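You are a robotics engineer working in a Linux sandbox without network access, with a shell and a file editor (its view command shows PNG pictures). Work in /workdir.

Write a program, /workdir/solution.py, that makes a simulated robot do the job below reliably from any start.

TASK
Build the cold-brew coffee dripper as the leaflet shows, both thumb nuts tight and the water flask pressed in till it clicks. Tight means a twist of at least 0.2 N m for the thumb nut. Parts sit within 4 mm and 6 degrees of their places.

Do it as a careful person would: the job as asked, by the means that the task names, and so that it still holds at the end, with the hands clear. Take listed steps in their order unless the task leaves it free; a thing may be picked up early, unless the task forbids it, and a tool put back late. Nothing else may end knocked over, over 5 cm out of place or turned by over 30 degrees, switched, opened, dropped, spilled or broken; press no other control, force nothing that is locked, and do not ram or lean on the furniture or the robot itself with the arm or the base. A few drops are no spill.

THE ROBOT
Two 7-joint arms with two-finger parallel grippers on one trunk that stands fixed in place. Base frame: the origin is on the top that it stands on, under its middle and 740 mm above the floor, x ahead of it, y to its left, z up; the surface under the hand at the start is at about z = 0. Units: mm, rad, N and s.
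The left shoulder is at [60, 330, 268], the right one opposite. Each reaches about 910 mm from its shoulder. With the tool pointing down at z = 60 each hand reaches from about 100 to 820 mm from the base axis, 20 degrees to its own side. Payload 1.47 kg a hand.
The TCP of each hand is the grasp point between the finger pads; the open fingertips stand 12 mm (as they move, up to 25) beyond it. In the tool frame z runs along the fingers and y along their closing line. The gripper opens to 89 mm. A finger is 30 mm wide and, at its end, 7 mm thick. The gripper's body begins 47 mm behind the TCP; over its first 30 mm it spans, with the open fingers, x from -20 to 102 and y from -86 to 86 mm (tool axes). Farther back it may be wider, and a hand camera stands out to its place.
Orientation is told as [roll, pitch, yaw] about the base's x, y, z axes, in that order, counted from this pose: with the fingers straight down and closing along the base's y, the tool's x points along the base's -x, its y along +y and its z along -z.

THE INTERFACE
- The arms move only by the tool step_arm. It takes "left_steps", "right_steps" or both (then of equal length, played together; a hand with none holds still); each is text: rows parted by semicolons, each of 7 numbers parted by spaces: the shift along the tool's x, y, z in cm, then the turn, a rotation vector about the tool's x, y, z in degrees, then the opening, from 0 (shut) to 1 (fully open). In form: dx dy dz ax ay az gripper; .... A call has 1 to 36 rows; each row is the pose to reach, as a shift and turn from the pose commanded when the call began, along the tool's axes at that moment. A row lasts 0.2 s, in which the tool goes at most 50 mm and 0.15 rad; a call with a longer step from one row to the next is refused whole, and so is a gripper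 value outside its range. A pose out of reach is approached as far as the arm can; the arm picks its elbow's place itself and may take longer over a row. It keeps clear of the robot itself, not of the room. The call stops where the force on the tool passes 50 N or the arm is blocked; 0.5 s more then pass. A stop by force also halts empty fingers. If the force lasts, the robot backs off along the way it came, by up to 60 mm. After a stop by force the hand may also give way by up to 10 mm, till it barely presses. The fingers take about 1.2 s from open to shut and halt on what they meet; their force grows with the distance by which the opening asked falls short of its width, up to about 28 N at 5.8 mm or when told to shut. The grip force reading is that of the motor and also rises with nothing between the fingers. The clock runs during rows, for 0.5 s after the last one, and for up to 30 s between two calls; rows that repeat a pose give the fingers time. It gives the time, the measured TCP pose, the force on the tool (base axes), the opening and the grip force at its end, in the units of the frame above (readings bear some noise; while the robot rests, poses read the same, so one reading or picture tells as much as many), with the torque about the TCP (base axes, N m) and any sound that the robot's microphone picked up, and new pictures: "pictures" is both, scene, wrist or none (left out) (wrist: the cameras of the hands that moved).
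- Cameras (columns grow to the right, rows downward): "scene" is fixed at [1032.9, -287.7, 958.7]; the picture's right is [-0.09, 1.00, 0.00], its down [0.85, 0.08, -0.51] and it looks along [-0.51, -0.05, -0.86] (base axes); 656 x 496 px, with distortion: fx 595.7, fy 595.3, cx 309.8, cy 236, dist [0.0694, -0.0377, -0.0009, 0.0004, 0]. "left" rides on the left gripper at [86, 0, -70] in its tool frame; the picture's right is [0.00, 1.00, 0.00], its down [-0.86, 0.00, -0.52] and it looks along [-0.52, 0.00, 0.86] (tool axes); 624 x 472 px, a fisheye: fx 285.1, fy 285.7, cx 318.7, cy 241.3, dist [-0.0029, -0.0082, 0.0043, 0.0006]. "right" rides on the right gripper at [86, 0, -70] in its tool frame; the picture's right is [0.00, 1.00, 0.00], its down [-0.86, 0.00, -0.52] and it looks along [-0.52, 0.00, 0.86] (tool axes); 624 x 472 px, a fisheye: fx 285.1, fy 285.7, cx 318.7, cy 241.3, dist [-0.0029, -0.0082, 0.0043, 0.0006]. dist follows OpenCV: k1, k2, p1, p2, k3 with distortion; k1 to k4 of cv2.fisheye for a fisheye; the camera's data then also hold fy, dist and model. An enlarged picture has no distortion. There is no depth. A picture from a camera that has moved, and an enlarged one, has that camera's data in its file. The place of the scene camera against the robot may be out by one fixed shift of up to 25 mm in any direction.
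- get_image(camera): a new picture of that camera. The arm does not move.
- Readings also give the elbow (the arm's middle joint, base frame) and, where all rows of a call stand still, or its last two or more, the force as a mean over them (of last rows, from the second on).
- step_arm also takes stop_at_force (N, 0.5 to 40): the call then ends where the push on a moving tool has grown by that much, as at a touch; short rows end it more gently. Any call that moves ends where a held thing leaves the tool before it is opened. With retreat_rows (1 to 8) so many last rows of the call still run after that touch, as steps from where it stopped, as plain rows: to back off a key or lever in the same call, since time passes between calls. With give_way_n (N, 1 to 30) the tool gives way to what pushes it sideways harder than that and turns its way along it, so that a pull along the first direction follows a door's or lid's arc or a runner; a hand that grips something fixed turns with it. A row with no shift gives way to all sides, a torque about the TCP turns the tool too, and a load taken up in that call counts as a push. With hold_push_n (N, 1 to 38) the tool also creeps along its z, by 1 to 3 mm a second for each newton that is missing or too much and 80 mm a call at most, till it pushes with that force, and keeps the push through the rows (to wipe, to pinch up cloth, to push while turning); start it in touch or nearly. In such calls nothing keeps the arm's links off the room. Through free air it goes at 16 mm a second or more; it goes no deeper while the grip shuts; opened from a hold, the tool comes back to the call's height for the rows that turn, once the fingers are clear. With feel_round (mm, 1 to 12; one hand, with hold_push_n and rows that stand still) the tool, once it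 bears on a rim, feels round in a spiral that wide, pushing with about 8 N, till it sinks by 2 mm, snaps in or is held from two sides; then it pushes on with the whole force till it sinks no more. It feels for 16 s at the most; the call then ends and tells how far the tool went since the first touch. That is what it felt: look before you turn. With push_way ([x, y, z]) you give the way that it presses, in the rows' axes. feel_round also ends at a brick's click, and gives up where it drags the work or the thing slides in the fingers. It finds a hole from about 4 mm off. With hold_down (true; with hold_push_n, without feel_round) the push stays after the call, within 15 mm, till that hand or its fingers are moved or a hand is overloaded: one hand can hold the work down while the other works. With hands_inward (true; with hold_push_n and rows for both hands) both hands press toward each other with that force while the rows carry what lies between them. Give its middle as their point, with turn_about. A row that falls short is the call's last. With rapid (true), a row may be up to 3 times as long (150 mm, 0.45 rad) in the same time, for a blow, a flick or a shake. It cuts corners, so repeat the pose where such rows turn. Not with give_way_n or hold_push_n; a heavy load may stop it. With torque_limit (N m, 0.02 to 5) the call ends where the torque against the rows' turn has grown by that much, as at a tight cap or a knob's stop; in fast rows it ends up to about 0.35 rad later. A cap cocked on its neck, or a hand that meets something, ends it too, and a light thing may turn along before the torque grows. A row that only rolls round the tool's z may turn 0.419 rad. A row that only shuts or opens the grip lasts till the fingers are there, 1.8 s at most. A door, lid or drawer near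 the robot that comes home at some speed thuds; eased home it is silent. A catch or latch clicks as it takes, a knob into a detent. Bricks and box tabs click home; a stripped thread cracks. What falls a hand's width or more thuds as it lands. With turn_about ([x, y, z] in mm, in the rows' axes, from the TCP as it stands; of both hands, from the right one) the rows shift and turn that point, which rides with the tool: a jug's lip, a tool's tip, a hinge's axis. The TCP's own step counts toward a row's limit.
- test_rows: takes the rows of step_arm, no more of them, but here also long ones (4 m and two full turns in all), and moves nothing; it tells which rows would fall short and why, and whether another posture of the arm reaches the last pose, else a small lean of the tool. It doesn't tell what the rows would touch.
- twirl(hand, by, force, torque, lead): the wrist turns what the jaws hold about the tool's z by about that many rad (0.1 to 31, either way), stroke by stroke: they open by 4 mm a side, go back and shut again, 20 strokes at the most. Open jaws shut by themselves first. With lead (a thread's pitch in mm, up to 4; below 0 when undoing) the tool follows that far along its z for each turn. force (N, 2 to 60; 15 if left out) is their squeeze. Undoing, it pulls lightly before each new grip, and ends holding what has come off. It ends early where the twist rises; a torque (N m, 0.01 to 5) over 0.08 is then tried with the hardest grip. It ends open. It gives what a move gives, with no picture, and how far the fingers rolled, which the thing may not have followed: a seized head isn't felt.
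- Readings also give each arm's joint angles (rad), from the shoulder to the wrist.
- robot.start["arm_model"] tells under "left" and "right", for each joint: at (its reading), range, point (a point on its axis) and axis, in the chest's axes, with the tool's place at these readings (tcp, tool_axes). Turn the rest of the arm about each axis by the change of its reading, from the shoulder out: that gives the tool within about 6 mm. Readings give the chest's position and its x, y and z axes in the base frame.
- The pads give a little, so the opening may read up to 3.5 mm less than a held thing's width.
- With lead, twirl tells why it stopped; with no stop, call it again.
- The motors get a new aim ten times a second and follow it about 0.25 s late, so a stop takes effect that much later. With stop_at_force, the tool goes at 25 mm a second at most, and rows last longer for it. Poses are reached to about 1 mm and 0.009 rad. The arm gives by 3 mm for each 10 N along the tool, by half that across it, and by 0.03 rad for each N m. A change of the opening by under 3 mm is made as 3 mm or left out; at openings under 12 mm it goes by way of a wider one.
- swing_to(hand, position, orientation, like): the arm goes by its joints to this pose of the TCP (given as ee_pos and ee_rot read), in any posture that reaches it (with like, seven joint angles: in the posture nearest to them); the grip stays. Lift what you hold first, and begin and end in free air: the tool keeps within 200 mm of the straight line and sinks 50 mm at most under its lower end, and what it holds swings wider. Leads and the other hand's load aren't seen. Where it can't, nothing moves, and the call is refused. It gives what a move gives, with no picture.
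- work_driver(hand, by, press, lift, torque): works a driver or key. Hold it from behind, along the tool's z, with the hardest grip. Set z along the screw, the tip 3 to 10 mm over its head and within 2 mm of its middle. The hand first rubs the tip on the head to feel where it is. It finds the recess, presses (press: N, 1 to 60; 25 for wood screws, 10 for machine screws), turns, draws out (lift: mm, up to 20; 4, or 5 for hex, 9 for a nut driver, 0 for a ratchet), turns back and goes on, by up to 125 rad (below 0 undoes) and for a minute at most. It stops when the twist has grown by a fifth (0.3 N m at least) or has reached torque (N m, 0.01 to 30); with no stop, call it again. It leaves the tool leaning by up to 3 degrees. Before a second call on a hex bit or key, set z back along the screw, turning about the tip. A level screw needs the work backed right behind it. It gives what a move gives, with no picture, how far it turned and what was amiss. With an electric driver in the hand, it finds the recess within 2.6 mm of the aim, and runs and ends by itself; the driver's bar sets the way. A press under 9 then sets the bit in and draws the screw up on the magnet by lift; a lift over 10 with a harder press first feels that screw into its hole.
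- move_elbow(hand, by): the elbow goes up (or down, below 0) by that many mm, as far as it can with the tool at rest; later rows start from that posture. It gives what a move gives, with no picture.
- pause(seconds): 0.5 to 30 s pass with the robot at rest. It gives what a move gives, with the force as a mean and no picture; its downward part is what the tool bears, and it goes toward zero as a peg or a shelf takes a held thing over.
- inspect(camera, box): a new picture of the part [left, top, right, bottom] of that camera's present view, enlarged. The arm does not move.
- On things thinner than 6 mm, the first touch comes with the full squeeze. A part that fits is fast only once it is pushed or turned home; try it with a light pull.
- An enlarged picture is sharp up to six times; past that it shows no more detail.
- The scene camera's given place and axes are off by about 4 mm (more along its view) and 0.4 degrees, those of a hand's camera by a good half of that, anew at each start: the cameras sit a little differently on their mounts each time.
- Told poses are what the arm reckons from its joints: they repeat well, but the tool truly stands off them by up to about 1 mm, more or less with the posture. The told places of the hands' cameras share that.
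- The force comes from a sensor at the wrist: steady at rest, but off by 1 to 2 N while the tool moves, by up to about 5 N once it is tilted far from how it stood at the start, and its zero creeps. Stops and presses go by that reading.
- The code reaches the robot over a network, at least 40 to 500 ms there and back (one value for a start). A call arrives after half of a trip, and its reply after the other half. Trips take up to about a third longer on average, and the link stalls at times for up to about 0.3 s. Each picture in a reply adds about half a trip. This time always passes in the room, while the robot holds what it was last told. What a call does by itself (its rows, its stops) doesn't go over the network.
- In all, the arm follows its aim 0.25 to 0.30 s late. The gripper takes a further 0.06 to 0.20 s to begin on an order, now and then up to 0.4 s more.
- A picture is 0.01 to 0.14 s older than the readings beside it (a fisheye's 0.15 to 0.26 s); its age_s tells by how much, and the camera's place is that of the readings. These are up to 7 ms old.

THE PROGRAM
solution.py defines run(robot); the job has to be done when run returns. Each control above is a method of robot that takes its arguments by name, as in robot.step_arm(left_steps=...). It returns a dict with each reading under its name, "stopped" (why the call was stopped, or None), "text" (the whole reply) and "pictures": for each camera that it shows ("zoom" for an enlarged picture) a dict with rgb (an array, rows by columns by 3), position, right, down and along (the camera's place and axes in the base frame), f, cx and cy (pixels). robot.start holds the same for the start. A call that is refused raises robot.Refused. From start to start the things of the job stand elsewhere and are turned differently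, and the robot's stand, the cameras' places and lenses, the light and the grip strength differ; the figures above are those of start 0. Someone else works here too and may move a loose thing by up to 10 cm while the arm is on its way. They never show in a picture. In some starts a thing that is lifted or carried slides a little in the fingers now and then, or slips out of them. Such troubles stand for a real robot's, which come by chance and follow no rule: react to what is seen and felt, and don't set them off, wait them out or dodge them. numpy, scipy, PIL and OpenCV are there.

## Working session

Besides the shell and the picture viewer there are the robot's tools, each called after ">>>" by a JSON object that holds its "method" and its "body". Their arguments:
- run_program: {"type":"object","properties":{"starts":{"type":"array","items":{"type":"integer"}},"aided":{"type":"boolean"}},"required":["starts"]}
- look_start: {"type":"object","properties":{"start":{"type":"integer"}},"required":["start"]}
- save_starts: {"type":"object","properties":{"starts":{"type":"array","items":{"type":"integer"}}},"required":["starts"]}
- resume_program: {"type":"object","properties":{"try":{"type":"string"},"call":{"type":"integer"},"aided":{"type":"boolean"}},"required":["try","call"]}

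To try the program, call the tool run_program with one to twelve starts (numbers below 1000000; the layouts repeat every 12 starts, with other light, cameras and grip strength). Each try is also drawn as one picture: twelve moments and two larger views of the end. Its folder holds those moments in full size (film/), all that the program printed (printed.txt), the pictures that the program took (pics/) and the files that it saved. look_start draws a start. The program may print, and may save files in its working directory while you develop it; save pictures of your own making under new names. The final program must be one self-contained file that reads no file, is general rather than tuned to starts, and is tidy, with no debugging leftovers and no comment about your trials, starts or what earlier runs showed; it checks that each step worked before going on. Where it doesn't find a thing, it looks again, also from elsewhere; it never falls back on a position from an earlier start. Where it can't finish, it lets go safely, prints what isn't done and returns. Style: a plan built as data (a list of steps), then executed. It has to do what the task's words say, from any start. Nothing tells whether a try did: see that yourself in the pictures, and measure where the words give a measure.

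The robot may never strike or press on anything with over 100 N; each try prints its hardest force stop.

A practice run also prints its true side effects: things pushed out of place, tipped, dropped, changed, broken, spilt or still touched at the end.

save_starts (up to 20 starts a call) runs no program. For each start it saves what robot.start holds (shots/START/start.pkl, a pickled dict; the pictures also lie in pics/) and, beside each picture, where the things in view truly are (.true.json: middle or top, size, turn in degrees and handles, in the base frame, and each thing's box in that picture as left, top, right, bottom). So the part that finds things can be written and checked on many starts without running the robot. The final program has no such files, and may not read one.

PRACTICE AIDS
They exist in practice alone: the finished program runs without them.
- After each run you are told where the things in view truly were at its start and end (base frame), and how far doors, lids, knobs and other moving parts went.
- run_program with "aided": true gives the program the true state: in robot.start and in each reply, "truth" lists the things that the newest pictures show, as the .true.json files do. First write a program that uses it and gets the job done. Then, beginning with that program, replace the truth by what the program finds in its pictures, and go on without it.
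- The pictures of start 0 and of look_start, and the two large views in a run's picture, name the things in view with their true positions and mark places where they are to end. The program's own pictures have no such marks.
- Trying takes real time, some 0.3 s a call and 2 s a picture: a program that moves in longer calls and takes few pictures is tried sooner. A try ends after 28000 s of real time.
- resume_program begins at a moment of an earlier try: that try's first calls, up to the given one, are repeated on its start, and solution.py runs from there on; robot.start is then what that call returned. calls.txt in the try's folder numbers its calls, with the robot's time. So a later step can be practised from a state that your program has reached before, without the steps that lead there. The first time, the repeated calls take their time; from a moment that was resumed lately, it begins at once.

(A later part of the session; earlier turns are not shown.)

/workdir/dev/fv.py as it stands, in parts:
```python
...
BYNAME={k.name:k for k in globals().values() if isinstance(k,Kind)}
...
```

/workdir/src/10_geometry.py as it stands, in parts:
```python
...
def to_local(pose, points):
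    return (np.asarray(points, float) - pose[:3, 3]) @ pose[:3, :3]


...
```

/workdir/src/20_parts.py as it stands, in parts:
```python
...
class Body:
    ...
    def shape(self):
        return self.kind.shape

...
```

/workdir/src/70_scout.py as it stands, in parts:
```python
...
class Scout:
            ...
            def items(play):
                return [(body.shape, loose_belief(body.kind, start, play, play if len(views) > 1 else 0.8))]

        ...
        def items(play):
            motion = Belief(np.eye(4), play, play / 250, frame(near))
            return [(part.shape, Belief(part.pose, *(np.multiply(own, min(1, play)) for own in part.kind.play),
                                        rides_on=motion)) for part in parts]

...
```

```bash
cd /workdir; cat runs/022_start32/printed.txt | cut -c1-200; ./lg 022_start32 'swing_to\|step_arm r {1}' 190 | sed -n '/===== set in the narrow shelf/,$p' | head -110
```

```text
set in the carafe: the right hand was held up
set in the carafe: the right hand was held up
set in the carafe: the right hand was held up
set in the carafe: the carafe doesn't go in
set in the carafe: the carafe didn't stay where it was put
set in the carafe: the right hand was held up
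tighten the second nut: the second nut doesn't sit right
set in the second nut: the second nut doesn't go in
set in the second nut: the thumb nut didn't stay where it was put
set in the second nut: can't find the thumb nut
set in the second nut: can't find the thumb nut
set in the second nut: can't find the thumb nut
set in the second nut: the thumb nut can't be gripped where it seems to be
set in the second nut: the plinth isn't where it seemed
set in the second nut: can't find the thumb nut
Not done: set in the second nut; tighten the second nut; make sure that the first nut is still tight; set in the valve; set in the flask; press the flask in; set in the lid
===== set in the narrow shelf
   [468] t886 step_arm r {1} -> [380.0, -244.0, 275.2] F[-0.2, 0.7, -0.4] g79.6  
  fit#110 track narrow shelf | 0.93 p1.2 [-0.4  0.6 -0.4] [-0.  -0.   0.1]
   [473] t893 step_arm r {3, 'saf': 6} -> [586.6, -474.2, 75.5] F[0.2, 0.4, 0.1] g79.6  
  fit#111 track narrow shelf | 0.93 p1.2 [-0.2 -0.1 -0.3] [ 0.1 -0.1  0. ]
   [476] t896 step_arm r {9, 'saf': 6} -> [587.0, -475.2, 41.2] F[0.4, 0.7, 0.2] g79.6  
   [477] t898 step_arm r {1} -> [587.1, -475.2, 41.6] F[0.1, 0.7, 0.4] g54.0  
   [478] t901 step_arm r {5, 'saf': 15} -> [586.4, -475.3, 91.7] F[0.3, 0.7, -0.3] g54.0  
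  fit#112 track_held narrow shelf | 0.95 p0.3 [ 0.1 -0.1  0.3] [ 0.1 -0.1  0.1]
   [484] t907 step_arm r {3} -> [316.0, -308.1, 333.1] F[0.3, 0.7, -0.1] g54.0  
  fit#113 track_held narrow shelf | 0.93 p0.3 [ 0.2 -0.1  0.3] [ 0.1 -0.1 -0.1]
  fit#114 track_dripper plinth | 0.81 p3 [ 1.4  1.3 -0.5] [-0.2  0.4  0. ]
   miss [ 39.01  38.46 -31.66] h 70.66 turn 0.36
   [487] t913 step_arm r {13, 'saf': 5} -> [355.3, -269.5, 302.0] F[0.1, 0.7, -0.4] g54.0  
  fit#115 track_held narrow shelf | 0.94 p0.3 [-0.  0.  0.] [-0. -0.  0.]
  fit#116 track_dripper plinth | 0.76 p0.5 [ 0.  0. -0.] [ 0. -0. -0.]
   miss [  0.21   0.5  -10.41] h 39.41 turn 0.26
   [490] t916 step_arm r {3, 'saf': 5} -> [355.2, -269.8, 291.9] F[-0.1, 0.8, 0.3] g54.0  
  fit#117 track_held narrow shelf | 0.92 p0.3 [-0. -0. -0.] [ 0.1  0.  -0. ]
  fit#118 track_dripper plinth | 0.80 p0.2 [-0.1 -0.   0. ] [-0.  0.  0.]
   miss [ 0.01  0.51 -2.2 ] h 29.20 turn 0.30
   [493] t919 step_arm r {1, 'saf': 5} -> [355.2, -268.7, 289.6] F[0.2, 1.0, -0.3] g54.0  
   [494] t924 step_arm r {25, 'saf': 5} -> [355.6, -268.5, 263.5] F[0.0, 0.6, 0.5] g54.0 row 23 TOUCH 
   stop at 0.90 [0.  0.6 0.5]
   [495] t925 step_arm r {1} -> [355.6, -268.6, 263.5] F[0.2, 0.6, 0.1] g79.6  
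   [496] t928 step_arm r {7, 'saf': 8} -> [355.1, -269.2, 323.5] F[0.1, 0.9, 0.0] g79.6  
  fit#119 track_dripper plinth | 0.89 p1.2 [-0.4 -0.1  0. ] [-0.  0.  0.]
  fit#120 track narrow shelf | 0.89 p1.2 [-0.5 -0.7  0.1] [ 0.  -0.2 -0. ]
   seated? [ 0.11 -0.34  0.93] 0.19
===== set in the first nut
   [499] t933 step_arm r {1} -> [355.0, -269.1, 323.3] F[0.2, 0.8, 0.0] g52.4  
  fit#121 track thumb nut | 0.92 p1.2 [0.6 0.8 1.3] [ 0.2  0.6 -0. ]
   [503] t938 step_arm r {3, 'saf': 6} -> [767.5, -332.5, 71.4] F[0.3, 0.6, 0.0] g52.4  
  fit#122 track thumb nut | 0.91 p1.2 [ 0.2 -0.1  0.2] [ 0.  -0.1 -0. ]
   [506] t942 step_arm r {9, 'saf': 6} -> [768.4, -333.1, 36.7] F[-0.1, 0.6, 0.3] g52.4  
   [507] t943 step_arm r {1} -> [768.5, -333.0, 37.0] F[0.2, 0.5, 0.0] g27.2  
   [508] t946 step_arm r {5, 'saf': 15} -> [768.0, -332.5, 86.6] F[0.2, 0.9, -0.2] g27.2  
  fit#123 track_held thumb nut | 0.90 p0.3 [-0.1  0.  -0.4] [ 0.3 -0.  -0. ]
  fit#124 track_held thumb nut | 0.88 p0.3 [-0.1 -0.  -0.3] [ 0.1  0.1 -0. ]
  fit#125 track_dripper plinth | 0.90 p1.2 [0.5 0.5 0.3] [-0.1 -0.1 -0. ]
   miss [  0.81   0.23 -30.33] h 59.33 turn 0.19
   [515] t955 step_arm r {7, 'saf': 5} -> [302.0, -216.2, 316.2] F[0.0, 0.7, -0.4] g27.2  
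  fit#126 track_held thumb nut | 0.88 p0.3 [ 0.2 -0.   0.1] [-0.  -0.1 -0. ]
  fit#127 track_dripper plinth | 0.85 p0.5 [ 0.  -0.1  0. ] [ 0. -0. -0.]
   miss [ -0.13   0.19 -10.72] h 29.72 turn 0.21
   [518] t957 step_arm r {3, 'saf': 5} -> [301.9, -216.0, 305.4] F[0.2, 0.7, -0.5] g27.2  
  fit#128 track_held thumb nut | 0.89 p0.3 [-0.2  0.  -0.2] [-0.   0.1  0. ]
  fit#129 track_dripper plinth | 0.80 p0.2 [ 0.1  0.2 -0.1] [ 0. -0. -0.]
   miss [-0.05  0.1  -1.86] h 18.86 turn 0.20
   [521] t960 step_arm r {1, 'saf': 5} -> [301.9, -216.0, 303.1] F[0.1, 0.7, -0.4] g27.2  
   [522] t963 step_arm r {21, 'saf': 5} -> [301.9, -215.5, 295.7] F[0.6, 0.9, 0.3] g27.2 row 11 TOUCH 
   stop at 8.96 [0.6 0.9 0.3]
===== tighten the first nut
   [523] t1022 twirl r {'by': 31, 'force': 15, 'torque': 0.3, 'lead': 1.25} -> [301.0, -215.9, 294.4] F[0.2, 0.9, -0.1] g41.6  ['fingers rolled: 15.533', 'strokes: 6']
   [524] t1094 twirl r {'by': 31, 'force': 15, 'torque': 0.3, 'lead': 1.25} -> [301.0, -213.9, 289.4] F[0.0, 0.4, 0.0] g40.0  ['fingers rolled: 16.581', 'strokes: 7']
   [525] t1145 twirl r {'by': 31, 'force': 15, 'torque': 0.3, 'lead': 1.25} -> [302.0, -213.9, 288.4] F[-0.1, 0.6, -0.2] g41.2 the twist at the wrist rose to the torque asked for ['fingers r
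   [526] t1146 step_arm r {1} -> [302.0, -213.9, 288.4] F[0.0, 0.7, -0.2] g53.2  
   [527] t1149 step_arm r {7, 'saf': 8} -> [302.2, -214.1, 348.5] F[0.2, 0.6, -0.5] g53.2  
  fit#130 track_dripper plinth | 0.92 p1.2 [0.3 0.1 0.3] [-0.1  0.3  0.9]
  fit#131 track thumb nut | 0.90 p1.2 [-0.5 -1.4  1.6] [ 0.  -0.1 -0. ]
   seated? [-0.85 -1.5   1.31] 0.08
===== set in the second nut
  fit#132 track thumb nut | 0.88 p1.2 [1.3 1.4 0.7] [-0.1 -0.1  0.1]
   [533] t1157 step_arm r {3, 'saf': 6} -> [525.0, -64.7, 66.8] F[-0.4, 0.6, -0.4] g53.2  
  fit#133 track thumb nut | 0.91 p1.2 [ 0.1 -0.2 -0.4] [ 0.1 -0.1  0. ]
   [536] t1161 step_arm r {9, 'saf': 6} -> [515.1, -74.2, 34.1] F[-0.1, 0.6, -0.3] g53.2  
   [537] t1162 step_arm r {1} -> [515.5, -73.9, 34.4] F[0.7, 1.3, 0.1] g27.2  
   [538] t1165 step_arm r {5, 'saf': 15} -> [515.9, -73.6, 84.2] F[-0.4, 0.6, -1.2] g27.2  
  fit#134 track_held thumb nut | 0.91 p0.3 [ 0.2 -0.  -0.1] [0.  0.4 0. ]
  fit#135 track_held thumb nut | 0.90 p0.3 [-0.   0.  -0.2] [ 0.1  0.1 -0. ]
  fit#136 track_dripper plinth | 0.86 p1.2 [0.7 0.  0.1] [-0.5  0.5 -0.3]
   miss [  0.05  -0.81 -30.68] h 59.68 turn 0.13
   [545] t1175 step_arm r {7, 'saf': 5} -> [409.7, -320.7, 313.4] F[-0.2, 0.6, -0.8] g26.8  
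  fit#137 track_held thumb nut | 0.89 p0.3 [ 0.  -0.  -0.1] [-0.  0.  0.]
  fit#138 track_dripper plinth | 0.84 p0.5 [-0.1  0.2 -0.3] [ 0. -0.  0.]
   miss [  0.71   1.31 -10.56] h 29.56 turn 0.15
   [548] t1178 step_arm r {3, 'saf': 5} -> [410.0, -320.5, 302.2] F[-0.1, 0.5, -0.9] g26.8  
  fit#139 track_held thumb nut | 0.89 p0.3 [ 0.   0.  -0.1] [0. 0. 0.]
  fit#140 track_dripper plinth | 0.85 p0.2 [-0.2 -0.1  0.1] [-0. -0.  0.]
   miss [ 0.01 -0.16 -1.59] h 18.59 turn 0.17
   [551] t1180 step_arm r {1, 'saf': 5} -> [410.1, -320.4, 300.8] F[-0.1, 0.5, -0.9] g26.8  
   [552] t1183 step_arm r {21, 'saf': 5} -> [410.8, -320.6, 292.7] F[-0.2, 0.5, 0.1] g26.8 row 10 TOUCH 
   stop at 8.89 [-0.2  0.5  0.1]
===== tighten the second nut
   [553] t1249 twirl r {'by': 31, 'force': 15, 'torque': 0.3, 'lead': 1.25} -> [409.5, -319.2, 289.0] F[0.3, 0.5, -0.4] g41.2  ['fingers rolled: 18.85', 'strokes: 7']
   [554] t1311 twirl r {'by': 31, 'force': 15, 'torque': 0.3, 'lead': 1.25} -> [409.8, -318.0, 286.9] F[0.0, 0.5, -0.3] g41.2  ['fingers rolled: 16.755', 'strokes: 6']
   [555] t1336 twirl r {'by': 31, 'force': 15, 'torque': 0.3, 'lead': 1.25} -> [409.9, -318.6, 286.2] F[0.4, 0.7, -0.2] g41.2 the twist at the wrist rose to the torque asked for ['fingers ro
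   [556] t1338 step_arm r {1} -> [409.9, -318.6, 286.1] F[0.4, 0.7, -0.4] g53.2  
   [557] t1340 step_arm r {6, 'saf': 8} -> [409.8, -318.8, 346.3] F[-0.1, 0.4, -0.4] g53.2  
  fit#141 track_dripper plinth | 0.93 p1.2 [-0.4 -0.5 -0.4] [ 0.1  0.1 -0.5]
  fit#142 track thumb nut | 0.90 p1.2 [-2.8 -1.3  1.4] [-0.4  0.   0. ]
   seated? [-2.74 -2.91  1.76] 0.44
   [560] t1344 step_arm r {1} -> [410.0, -318.9, 346.4] F[0.4, 0.6, -0.5] g88.8  
  fit#143 examine thumb nut | 0.90 p3 [ 0.   0.5 -0.6] [-0.   0.1 -0. ]
   alikes [0.85 0.51]
  fit#144 track_dripper plinth | 0.95 p1.2 [-0.3  0.1  0.4] [-0.1 -0.1 -0.1]
   seated? [-3.58 -4.66  0.73] 0.46
SETBACK the second nut doesn't sit right 
===== set in the second nut
   seated? [-3.58 -4.66 -8.27] 0.46
   [567] t1355 step_arm r {1} -> [396.9, -307.3, 372.2] F[0.0, 0.0, -0.5] g52.8  
  fit#145 track thumb nut | 0.90 p1.2 [0.6 1.  0.6] [-0.1  0.3 -0. ]
   [571] t1360 step_arm r {3, 'saf': 6} -> [407.7, -319.9, 317.5] F[0.2, 0.9, -0.1] g52.8  
  fit#146 track thumb nut | 0.89 p1.2 [-0.2  0.3  0. ] [ 0.  -0.1  0. ]
   [574] t1363 step_arm r {9, 'saf': 6} -> [408.0, -319.5, 282.8] F[0.3, 0.4, -0.4] g52.8  
   [575] t1365 step_arm r {1} -> [408.0, -319.5, 282.7] F[-0.1, 0.3, -0.3] g27.2  
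   [576] t1368 step_arm r {6, 'saf': 15} -> [407.5, -320.0, 342.7] F[0.1, 0.4, -4.7] g27.2  
  fit#147 track_held thumb nut | 0.73 p7 [ 1.2 -0.3 -1.7] [  1.  -35.3   0.1]
SETBACK the second nut doesn't go in 
===== set in the second nut
```

```bash
cd /workdir; ./lg 022_start32 'swing_to\|step_arm r {1}' 190 | sed -n '/===== set in the carafe/,/===== set in the wide/p' | tail -n +22 | head -100; cd dev; python3 fv.py 022_start32 3 130 141 144 146
```

```text
   [241] t472 step_arm r {9, 'saf': 6} -> [173.9, -263.2, 70.1] F[0.0, 0.0, 0.1] g83.6  
   [242] t473 step_arm r {8, 'saf': 6} -> [173.8, -263.2, 70.1] F[-0.1, 0.2, 0.2] g83.6  
SETBACK the right hand was held up 
===== set in the carafe
   [243] t475 step_arm r {3, 'saf': 20} -> [169.6, -246.0, 94.0] F[0.0, 0.3, -0.1] g84.0  
  fit#44 track carafe | 0.83 p3 [ 5.9  0.1 -0.6] [-0.1  1.9  3.8]
   [250] t488 step_arm r {3, 'saf': 6} -> [210.9, -289.3, 74.8] F[0.0, 0.8, 0.5] g83.6  
  fit#45 track carafe | 0.68 p3 [ 1.   1.8 -1.2] [ 2.1 -2.4 -0.8]
   [253] t493 step_arm r {9, 'saf': 6} -> [191.7, -284.5, 45.8] F[0.1, 0.6, 0.4] g83.6  
   [254] t495 step_arm r {1} -> [191.9, -284.6, 45.9] F[0.1, 0.4, 0.8] g58.0  
   [255] t497 step_arm r {5, 'saf': 15} -> [190.9, -284.5, 96.2] F[0.3, 0.9, -0.4] g58.0  
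  fit#46 track_held carafe | 0.58 p1.2 [0.1 0.2 1.6] [-0.3 -0.2  0. ]
  fit#47 track_held carafe | 0.59 p12 [-35.7  -0.   13.4] [-1.5 41.6 -0.1]
  fit#48 track_dripper plinth | 0.84 p1.2 [ 0.6 -0.3  0.2] [ 0. -0. -0.]
  fit#49 track_held carafe | 0.69 p7 [23.3 -1.5 -0.4] [  1.8 -28.4  -0. ]
  fit#50 track_dripper plinth | 0.90 p1.2 [ 0.   0.1 -0.2] [-0.2 -0.1 -0.1]
  fit#51 track_held carafe | 0.74 p0.3 [-0.1  0.6  0.1] [-0.4 -0.3  0. ]
  fit#52 track_dripper plinth | 0.90 p1.2 [-0.4 -0.1  0.1] [0.2 0.  0.1]
   miss [ -0.62   0.03 -90.84] h 109.84 turn 0.83
   [273] t527 step_arm r {19, 'saf': 5} -> [368.6, -253.4, 111.1] F[-0.3, 0.5, -0.6] g58.0  
  fit#53 track_held carafe | 0.77 p1.2 [-0.1  0.4  1.5] [ 0.3  0.6 -0. ]
  fit#54 track_dripper plinth | 0.88 p0.5 [0.  0.1 0.1] [ 0.1 -0.   0. ]
   miss [  1.46   0.04 -12.21] h 21.21 turn 0.80
   [276] t531 step_arm r {3, 'saf': 5} -> [369.0, -253.4, 98.7] F[0.0, 0.7, -0.7] g58.0  
  fit#55 track_held carafe | 0.87 p7 [18.3  0.3  8.3] [ -1.1 -25.1   0. ]
  fit#56 track_dripper plinth | 0.87 p0.2 [ 0.1  0.1 -0.1] [ 0. -0. -0.]
   [279] t534 step_arm r {3, 'saf': 25} -> [369.4, -253.2, 113.0] F[0.1, 0.6, -0.8] g58.0  
SETBACK the carafe doesn't go in 
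===== set in the carafe
   [280] t535 step_arm r {1} -> [369.5, -253.6, 113.0] F[0.2, 0.4, -0.8] g58.0  
   [281] t536 step_arm r {1, 'saf': 20} -> [371.0, -251.4, 122.7] F[-0.3, 0.5, -0.7] g58.0  
  fit#57 track_held carafe | 0.75 p0.3 [ 0.2 -0.2 -0.1] [-0.4 -0.3 -0. ]
   [286] t543 step_arm r {6, 'saf': 5} -> [471.1, -170.5, 54.0] F[0.0, -0.5, -1.0] g58.0  
   [287] t545 step_arm r {16, 'saf': 5} -> [471.0, -171.0, 50.7] F[-0.4, -0.8, 0.1] g58.0 row 8 TOUCH 
   [288] t547 step_arm r {1} -> [471.1, -171.0, 50.7] F[-0.2, -0.5, -0.2] g84.0  
   [289] t550 step_arm r {7, 'saf': 8} -> [444.8, -126.7, 83.0] F[-0.2, -0.5, -0.3] g84.0  
  fit#58 track carafe | 0.34 p3 [ 2.8 -4.8 -1. ] [-12.6  -8.8  -0.7]
SETBACK the carafe didn't stay where it was put 
===== set in the carafe
   [292] t554 step_arm r {5, 'saf': 20} -> [444.9, -127.1, 132.7] F[-0.3, -0.5, -0.2] g84.0  
   [293] t555 step_arm r {1} -> [444.9, -127.1, 132.6] F[0.0, -0.7, -0.3] g88.8  
  fit#59 examine carafe | 0.26 p3 [ 4.  -6.2  0.9] [-2.5 -0.4 -0. ]
   alikes [ 0.21 -0.95]
  fit#60 examine carafe | 0.32 p3 [-1.5  0.3  0. ] [0.7 1.3 0.9]
gather carafe ((0.94), ([ 484., -192.,   50.]))
  fit#61 examine carafe | 0.73 p3 [ 0.7 -0.1  0.9] [0.9 1.1 0. ]
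   alikes [ 0.98 -0.67]
   [320] t599 step_arm r {1} -> [451.4, -166.9, 188.8] F[0.3, -0.2, 0.1] g84.0  
  fit#62 track carafe | 0.80 p1.2 [-0.3  0.6 -0.7] [-1.9 -0.3  0. ]
   [324] t604 step_arm r {3, 'saf': 6} -> [469.2, -163.3, 76.7] F[0.8, 1.0, 2.4] g84.0  
  fit#63 track carafe | 0.83 p1.2 [ 0.2 -0.4 -0.1] [ 0.9 -0.4  0. ]
   [327] t606 step_arm r {9, 'saf': 6} -> [470.7, -166.4, 73.7] F[0.1, -0.7, -0.3] g84.0 row 3 TOUCH 
SETBACK the right hand was held up 
===== set in the carafe
   [328] t608 step_arm r {3, 'saf': 20} -> [458.7, -147.2, 94.6] F[0.1, -0.5, -0.2] g84.0  
  fit#64 track carafe | 0.77 p7 [0.6 1.2 1.1] [-2.   2.8 -0.3]
   [333] t616 step_arm r {3, 'saf': 6} -> [508.5, -167.1, 75.5] F[-0.8, 0.8, -0.2] g84.0  
  fit#65 track carafe | 0.81 p1.2 [-1.3 -1.2 -0.7] [-0.  -1.7  0.1]
   [336] t620 step_arm r {10, 'saf': 6} -> [488.9, -187.1, 51.1] F[-0.2, 0.4, -0.2] g84.0  
   [337] t622 step_arm r {1} -> [488.3, -187.3, 51.0] F[-0.5, 0.4, 0.5] g57.6  
   [338] t624 step_arm r {5, 'saf': 15} -> [488.7, -186.8, 101.7] F[-0.5, 0.5, -1.0] g57.6  
  fit#66 track_held carafe | 0.78 p0.3 [-0.2  0.  -0.4] [-0.5 -1.2  0. ]
  fit#67 track_held carafe | 0.78 p0.3 [ 0.1 -0.3 -0.3] [ 0.6 -0.3 -0. ]
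  fit#68 track_dripper plinth | 0.87 p1.2 [-0.4  0.  -0.5] [-0. -0. -0.]
   miss [   0.17   -0.12 -121.21] h 140.21 turn 0.49
   [344] t635 step_arm r {25, 'saf': 5} -> [358.7, -265.2, 104.9] F[-0.3, 0.7, -0.9] g57.6  
  fit#69 track_held carafe | 0.84 p0.3 [0.1 0.5 0.2] [-0.3 -0.5 -0. ]
  fit#70 track_dripper plinth | 0.91 p0.5 [0.  0.1 0.4] [-0.1  0.1 -0. ]
   miss [ -0.4    1.09 -10.23] h 19.23 turn 0.80
   [347] t637 step_arm r {3, 'saf': 5} -> [358.2, -265.2, 95.0] F[-0.5, 0.3, -0.8] g57.6  
  fit#71 track_held carafe | 0.87 p1.2 [ 0.9 -0.5  0.1] [-0.5 -1.7 -0. ]
  fit#72 track_dripper plinth | 0.92 p0.2 [ 0.2 -0.   0.1] [-0.  0.  0.]
   miss [ 1.74  1.25 -2.09] h 9.09 turn 1.78
   [350] t640 step_arm r {1, 'saf': 5} -> [358.9, -264.1, 92.4] F[-0.5, 0.3, -0.5] g57.6  
   [351] t642 step_arm r {14, 'saf': 5} -> [358.8, -264.0, 88.6] F[-0.5, 0.6, 0.3] g57.6 row 9 TOUCH 
   stop at 2.79 [-0.5  0.6  0.3]
   [352] t659 step_arm r {2, 'hold_push_n': 10, 'feel_round': 3} -> [359.2, -263.9, 86.0] F[-7.0, -2.0, 5.7] g57.2  ['the right tool went since the first touch: [0.0, -0.1, -2.3]']
   [353] t661 step_arm r {8, 'saf': 5} -> [359.3, -264.0, 85.9] F[-0.6, 0.6, 0.1] g57.2 row 4 TOUCH 
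   stop at 0.13 [-0.6  0.6  0.1]
   [354] t662 step_arm r {1} -> [359.3, -264.0, 85.9] F[-0.4, 0.5, -0.4] g84.4  
   [355] t665 step_arm r {6, 'saf': 8} -> [388.0, -233.9, 129.0] F[-0.5, 0.7, -0.3] g84.4  
  fit#73 track_dripper plinth | 0.92 p1.2 [ 0.2 -0.1  0.1] [-0.1  0.   0.2]
  fit#74 track carafe | 0.78 p1.2 [0.3 0.5 0.5] [-1.1  0.3  0. ]
   seated? [0.4  0.05 0.48] 1.45
   [358] t668 step_arm r {1, 'saf': 20} -> [388.1, -234.2, 139.5] F[-0.5, 0.3, -0.4] g84.4  
   [359] t669 step_arm r {1} -> [388.1, -234.2, 139.5] F[-0.6, 0.4, -0.4] g88.8  
  fit#75 examine carafe | 0.79 p3 [ 0.3 -0.6 -0.8] [ 0.6 -0.4 -0. ]
   alikes [ 1.06 -0.57]
  fit#76 track_dripper plinth | 0.91 p1.2 [ 0.1 -0.3 -0.3] [ 0.   0.  -0.2]
   seated? [ 0.83  0.21 -0.02] 0.70
===== set in the wide shelf
```

View /workdir/pics/m.png

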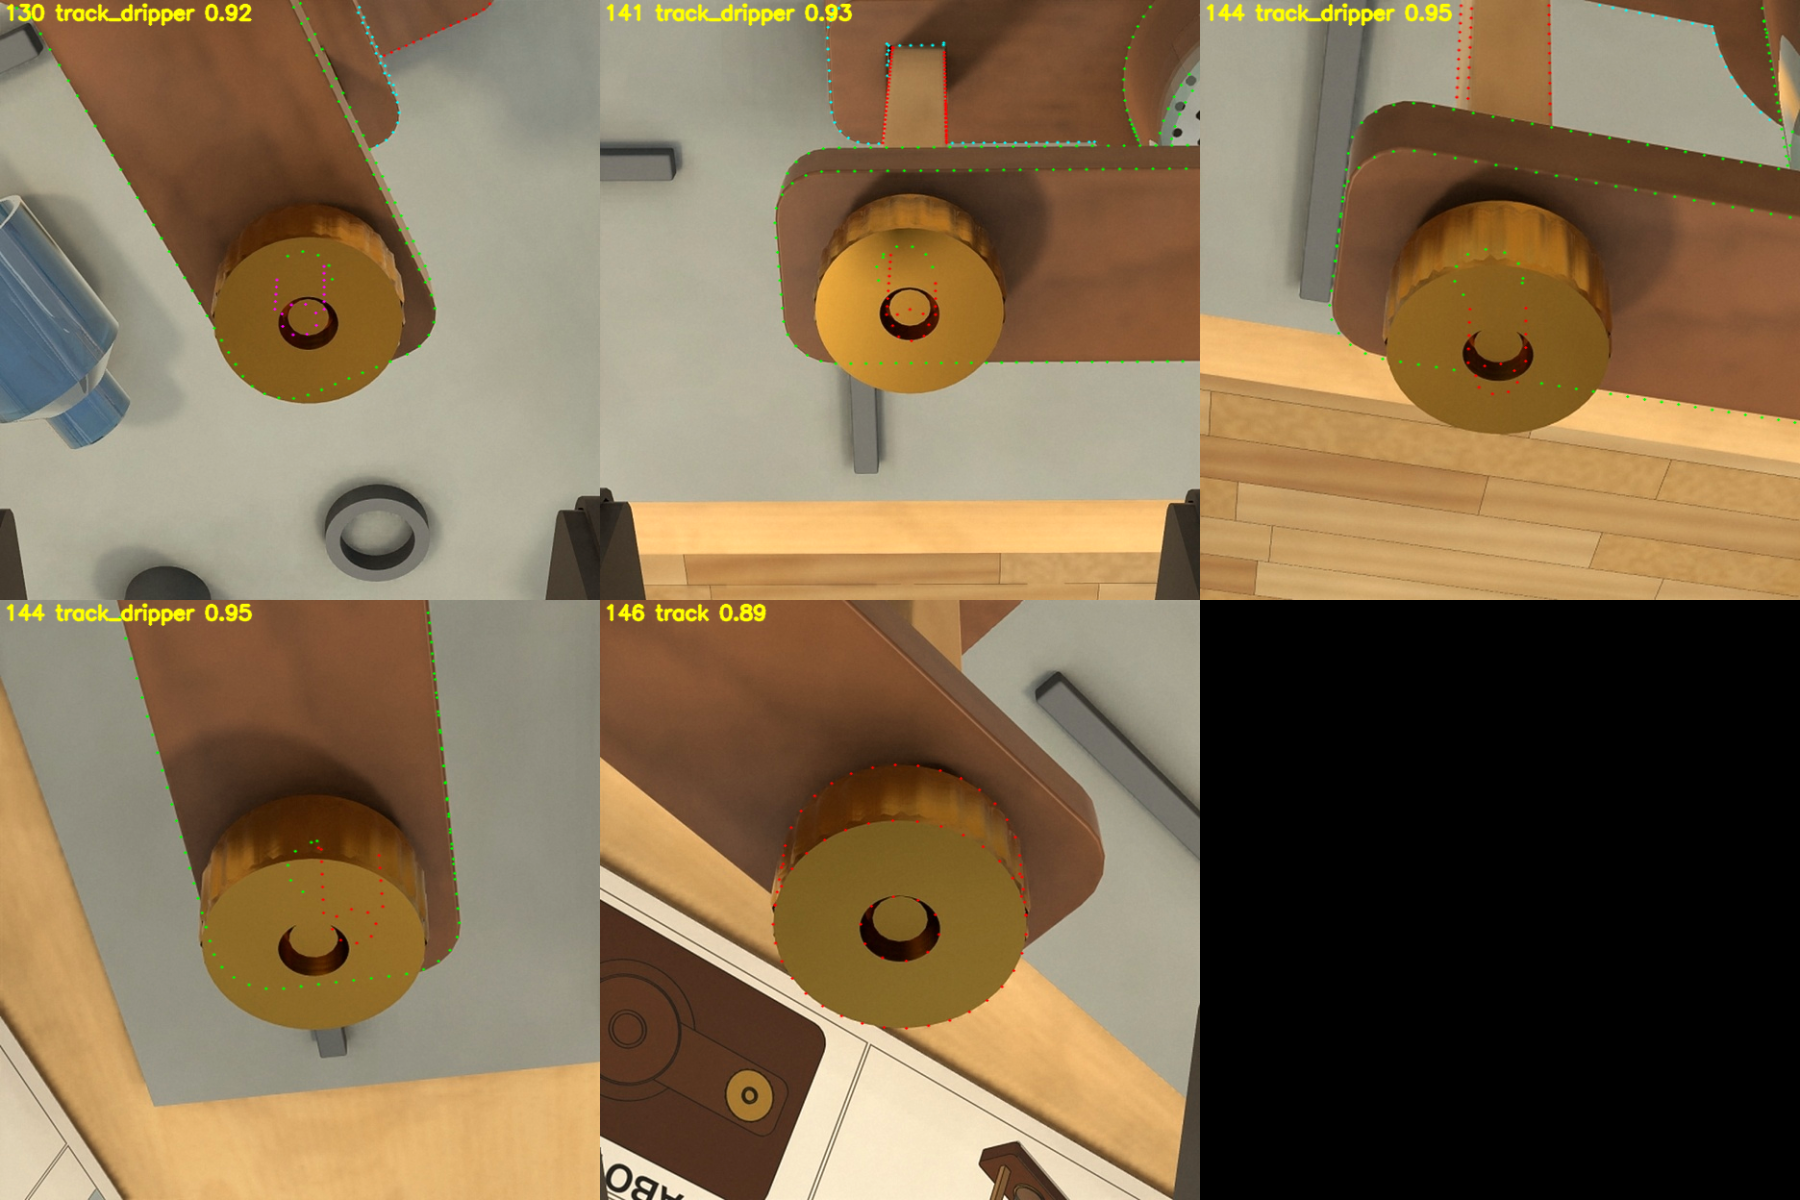

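```bash
cd /workdir/dev; python3 fv.py 022_start32 4 44 45 46 47 49 51 53 55 57 58 62 63
```

```text
(no output)
```

View /workdir/pics/m.png

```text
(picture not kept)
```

```bash
cd /workdir; cat src/30*
```

```text
# ---------------------------------------------------------------- pictures

TONES = np.log(np.arange(256, dtype=np.float32) + 20)
EDGE_SLOPE = 0.02       # change of tone per pixel at which an edge begins to count
EDGE_SWELL = 0.15       # how far (mm) all of a part's outline may seem moved outwards or inwards


def told_pose(picture):
    axes = np.array([picture["right"], picture["down"], picture["along"]]).T
    return frame(picture["position"], Rotation.from_matrix(axes).as_matrix())


class View:
    """A picture with the pose of its camera (axes: right, down, along).

    Blinds are (shape, pose, margin) of what stood in the way; grey is the tone of the parts board in this camera.
    """

    def __init__(self, picture, camera, blinds=(), grey=None):
        self.rgb, self.camera, self.blinds, self.grey = picture["rgb"], camera, list(blinds), grey
        self.focal = np.array([picture["f"], picture.get("fy", picture["f"])])
        self.centre = np.array([picture["cx"], picture["cy"]])
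        self.model, self.dist = picture.get("model"), picture.get("dist")

    @property
    def eye(self):
        return self.camera[:3, 3]

    def project(self, points):
        p = to_local(self.camera, points)
        off, depth = np.hypot(p[..., 0], p[..., 1]) + 1e-9, np.maximum(p[..., 2], 1e-3)
        if self.model == "fisheye":
            angle = np.arctan2(off, p[..., 2])
            scale = angle * np.polyval([*self.dist[::-1], 1], np.minimum(angle, 1.4) ** 2) / off
        elif self.model:
            scale = np.polyval([self.dist[1], self.dist[0], 1], np.minimum(off / depth, 1) ** 2) / depth
        else:
            scale = 1 / depth
        return p[..., :2] * scale[..., None] * self.focal + self.centre

    def contains(self, pixels, border=3):
        size = np.array(self.rgb.shape[1::-1])
        inside = np.all((pixels > border) & (pixels < size - 1 - border), -1)
        if self.model == "fisheye":
            inside &= np.linalg.norm(pixels - self.centre, axis=-1) < 300 - border
        return inside

    def shows(self, points, others=()):
        """Which points lie in the picture, covered neither by the hand nor by other bodies."""
        seen = self.contains(self.project(points))
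        for shape, pose, margin in [*self.blinds, *others]:
            if seen.any():
                seen[seen] = ~shape.hides(to_local(pose, points[seen]), to_local(pose, self.eye), margin)
        return seen

    def sample(self, image, pixels):
        flat = np.clip(pixels, -9, 9999).reshape(-1, 2).astype(np.float32)
        rows = np.resize(flat, (len(flat) // 1000 + 1, 1000, 2))
        values = cv2.remap(image, rows, None, cv2.INTER_LINEAR, borderMode=cv2.BORDER_REPLICATE)
        return values.reshape(-1, *image.shape[2:])[:len(flat)].reshape(pixels.shape[:-1] + image.shape[2:])

    def smooth(self, sigma):
        return cv2.GaussianBlur(cv2.LUT(self.rgb, TONES), (0, 0), sigma)

    def cover(self, bodies):
        """A map of the pixels that the hulls of some bodies take."""
        mask = np.zeros(self.rgb.shape[:2], np.uint8)
        for body in bodies:
            pixels = self.project(to_world(body.pose, body.shape.skin(body.shape.reach / 8)))
            cv2.fillConvexPoly(mask, cv2.convexHull(np.clip(pixels, -2e3, 2e3).astype(np.int32)), 1)
        return cv2.dilate(mask, np.ones((5, 5)))

    def match_edges(self, points, tangents, reach):
        """Looks for an edge across each model edge, within reach (mm).

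        Gives the direction in space in which each point would have to move, how far (mm),
        the size of a pixel there (mm) and how distinct the edge is (0 to 1).
        """
        rays = unit(points - self.eye)
        normals = unit(np.cross(tangents, rays))
        pixels = self.project(points)
        ahead = unit(self.project(points + 0.1 * tangents) - pixels)
        across = np.stack([-ahead[:, 1], ahead[:, 0]], 1)
        gain = np.sum((self.project(points + 0.1 * normals) - pixels) * across, 1) / 0.1
        gain = np.where(np.abs(gain) < 1e-3, 1e-3, gain)
        span = max(2.5, reach * np.median(np.abs(gain)))
        stride = max(0.5, span / 14)
        steps = np.arange(-np.ceil(span / stride) - 3, np.ceil(span / stride) + 4) * stride
        image = self.smooth(0.8 if stride < 1 else 1.4 if stride < 2 else 2.4)
        grid = pixels[:, None] + steps[None, :, None] * across[:, None]
        strips = [self.sample(image, grid + k * max(1.5, stride) * ahead[:, None]) for k in (-2, -1, 0, 1, 2)]
        slopes = np.diff(np.mean(strips, 0), axis=1)
        slopes = np.linalg.norm(slopes[:, 1:] + slopes[:, :-1], axis=2) / (2 * stride) * max(1, stride)
        inner, offsets = slopes[:, 1:-1], steps[2:-2]
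        peak = (inner >= slopes[:, :-2]) & (inner > slopes[:, 2:])
        distinct = inner ** 2 / (inner ** 2 + EDGE_SLOPE ** 2)
        best = np.argmax(peak * distinct * inner ** 0.25 * np.exp(-(offsets / span) ** 2), 1)
        row = np.arange(len(points))
        left, mid, right = (slopes[row, best + k] for k in range(3))
        found = offsets[best] + stride * np.clip((left - right) / (2 * (left + right - 2 * mid) - 1e-9), -0.5, 0.5)
        usable = peak[row, best] & (np.abs(np.sum(tangents * rays, 1)) < 0.97)
        return normals, found / gain, 1 / np.abs(gain), distinct[row, best] * usable


def visible_edges(shape, pose, view, others, spacing):
    points, tangents = shape.edges(to_local(pose, view.eye), spacing)
    seen = view.shows(to_world(pose, points), others)
    return points[seen], tangents[seen]


def as_blinds(bodies):
    return [(body.shape, body.pose, 1.0) for body in bodies]


class Belief:
    """A pose to be fitted, and how far (mm, rad) it may be off along and about the axes of a pivot frame.

    A belief may ride on another one, which then stands for a motion of the room.
    """

    def __init__(self, pose, shift, twist, pivot=None, rides_on=None):
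        self.pivot, self.rides_on = np.eye(4) if pivot is None else pivot, rides_on
        self.prior = self.centre = pose @ self.pivot
        self.stiffness = np.concatenate([np.broadcast_to(shift, 3), np.broadcast_to(twist, 3)]) ** -2.0

    @property
    def pose(self):
        own = self.centre @ inverse(self.pivot)
        return self.rides_on.pose @ own if self.rides_on else own

    @property
    def departure(self):
        change = inverse(self.prior) @ self.centre
        return np.concatenate([change[:3, 3], turn_vector(change[:3, :3])])

    def nudge(self, step):
        self.centre = self.centre @ frame(step[:3], turn(step[3:]))

    def sway(self, points, normals):
        return sway(self.pose @ self.pivot, points, normals)


def sway(pose, points, normals):
    """How far points move along their normals as a frame shifts along and turns about its axes."""
    normals = normals @ pose[:3, :3]
    return np.hstack([normals, np.cross(to_local(pose, points), normals)])


def fit(items, views, others, reaches, slack=(), correction=None):
    """Moves the beliefs of (shape, belief) items till their edges lie on those of the views.

    Gives the share of their edges that agree. Slack is how far (mm) each view's camera may be off, and
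    correction a belief about the mount that they share; the views are then corrected too.
    """
    plain = [view.camera for view in views]
    slips = [Belief(np.eye(4), play, 1e-4) for play in slack]
    beliefs = [*(belief for _, belief in items), *(belief.rides_on for _, belief in items), correction, *slips]
    beliefs = [belief for belief in dict.fromkeys(beliefs) if belief]
    stiffness = np.concatenate([*(belief.stiffness for belief in beliefs), np.full(len(items), EDGE_SWELL ** -2)])
    for reach in reaches:
        rows = []
        for (i, (shape, belief)), (k, view) in itertools.product(enumerate(items), enumerate(views)):
            pose, cover = belief.pose, [*others, *((s, b.pose, 0.5) for s, b in items if b is not belief)]
            edges, tangents = visible_edges(shape, pose, view, cover, np.clip(shape.reach / 60, 1.2, 5))
            if len(edges) < 8:
                continue
            points = to_world(pose, edges)
            normals, offsets, pixel, distinct = view.match_edges(points, tangents @ pose[:3, :3].T, reach)
            sways = {b: b.sway(points, normals) for b in (belief, belief.rides_on) if b}
            sways.update({b: -sway(view.camera, points, normals) for b in (correction, *slips[k:k + 1])})
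            swell = shape.distance(edges + normals @ pose[:3, :3]) - shape.distance(edges - normals @ pose[:3, :3])
            jacobian = np.hstack([*(sways.get(b, np.zeros((len(points), 6))) for b in beliefs),
                                  np.outer(np.clip(swell, -1, 1), np.arange(len(items)) == i)])
            trust = distinct * min(1, 150 / len(points)) / (0.1 ** 2 + (0.7 * pixel) ** 2)
            rows.append((jacobian, offsets, pixel, distinct, trust))
        if not rows:
            return 0.0
        jacobian, offsets, pixel, distinct, trust = (np.concatenate(column) for column in zip(*rows))
        pull = stiffness * np.concatenate([*(belief.departure for belief in beliefs), np.zeros(len(items))])
        step = np.zeros(len(stiffness))
        for k in range(8):
            scale = np.maximum(np.hypot(0.5 * pixel, 0.12), reach / 2 * 0.8 ** k)
            weights = trust / (1 + ((offsets - jacobian @ step) / scale) ** 2) ** 2
            step = np.linalg.solve(jacobian.T @ (jacobian * weights[:, None]) + np.diag(stiffness),
                                   jacobian.T @ (weights * offsets) - pull)
        for belief, part in zip(beliefs, step[:-len(items)].reshape(-1, 6)):
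            belief.nudge(part)
        for view, camera, slip in zip(views, plain, slips):
            view.camera = camera @ (correction.pose if correction else np.eye(4)) @ slip.pose
    return np.sum(distinct * (np.abs(offsets - jacobian @ step) < np.hypot(0.8 * pixel, 0.3))) / (len(pixel) + 10)


def best_fit(items_with, views, others, plays):
    """Fits items with more and more play (mm) till they agree well; gives the best agreement, and their poses.

    A play that comes again is tried from another first pose.
    """
    best, random = None, np.random.default_rng(0)
    for k, play in enumerate(plays):
        items = items_with(play)
        if play in plays[:k]:
            belief = items[0][1].rides_on or items[0][1]
            belief.nudge(random.normal(0, 1.2, 6) / np.sqrt(belief.stiffness))
        wide = [reach for reach in (2.5 * play, 1.8 * play, 1.2 * play, 0.7 * play) if reach > 3]
        agreement = fit(items, [copy.copy(view) for view in views] if len(views) > 1 else views, others,
                        (*wide, 3, 2, 1.2, 0.8, 0.5), [0.3] * len(views) if len(views) > 1 else ())
        if not best or agreement > best[0] + 0.04:
            best = agreement, [belief.pose for _, belief in items]
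            LOG.keep(items, play)  #DEV
        if agreement > 0.8:
            break
    LOG.fit(views, best[0])  #DEV
    return best
```

```bash
cd /workdir/dev; cat > t29.py <<'E'
from fv import *
S=collections.defaultdict(list)
for d in sorted(glob.glob('/workdir/runs/02[12]_*')+glob.glob('/workdir/runs/017_*')):
    try: F=L(d+'/fits.pkl')
    except Exception: continue
    cur=None
    for i,e in enumerate(F):
        if e['tag']!='track_held': continue
        n,p=e['items'][0][:2]
        if n not in ('carafe','grounds glass','flask','valve','lid','sieve'): continue
        eye=to_local(p,e['views'][0]['camera'][:3,3])-BYNAME[n].shape.middle
        a=np.degrees(np.arctan2(np.hypot(*eye[:2]),eye[2]))
        S[n].append((a,e['ag'][0],d[-11:],i))
for n,v in S.items():
    print(n)
    for lo,hi in ((0,8),(8,16),(16,25),(25,35),(35,50),(50,75),(75,180)):
        w=[x for x in v if lo<=x[0]<hi]
        if w: print('  ',lo,hi,len(w),np.percentile([x[1] for x in w],[0,25,50,100]).round(2),sorted({x[2][-2:] for x in w}))
E
python3 t29.py
```

```text
carafe
   0 8 4 [0.58 0.66 0.72 0.77] ['32']
   8 16 2 [0.75 0.78 0.81 0.87] ['32']
   25 35 1 [0.59 0.59 0.59 0.59] ['32']
   75 180 81 [0.68 0.78 0.81 0.89] ['25', '28', '30', '31', '32', '33', '34', '35', '36', '37', '38', '39', '42', '45', '48', '50', '57']
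grounds glass
   35 50 56 [0.87 0.89 0.9  0.93] ['25', '28', '30', '31', '32', '34', '35', '36', '37', '38', '39', '42', '48', '50']
   75 180 12 [0.75 0.79 0.83 0.9 ] ['33', '45', '57']
sieve
   35 50 48 [0.81 0.86 0.89 0.92] ['28', '30', '33', '35', '36', '38', '39', '42', '45', '48', '50', '57']
   50 75 20 [0.76 0.79 0.8  0.9 ] ['25', '31', '32', '34', '37']
valve
   35 50 32 [0.82 0.84 0.85 0.9 ] ['25', '28', '30', '31', '37', '42', '45', '57']
   50 75 12 [0.8  0.86 0.87 0.9 ] ['36', '39', '48']
   75 180 13 [0.71 0.77 0.79 0.91] ['34', '35', '38', '50']
flask
   50 75 16 [0.8  0.86 0.87 0.94] ['25', '28', '37', '50']
   75 180 52 [0.71 0.81 0.83 0.92] ['30', '31', '34', '35', '36', '39', '42', '45', '48', '57']
lid
   35 50 12 [0.91 0.92 0.92 0.93] ['28', '37', '50']
   50 75 32 [0.85 0.89 0.9  0.93] ['25', '31', '34', '35', '36', '39', '48', '57']
   75 180 8 [0.71 0.72 0.73 0.75] ['42', '45']
```

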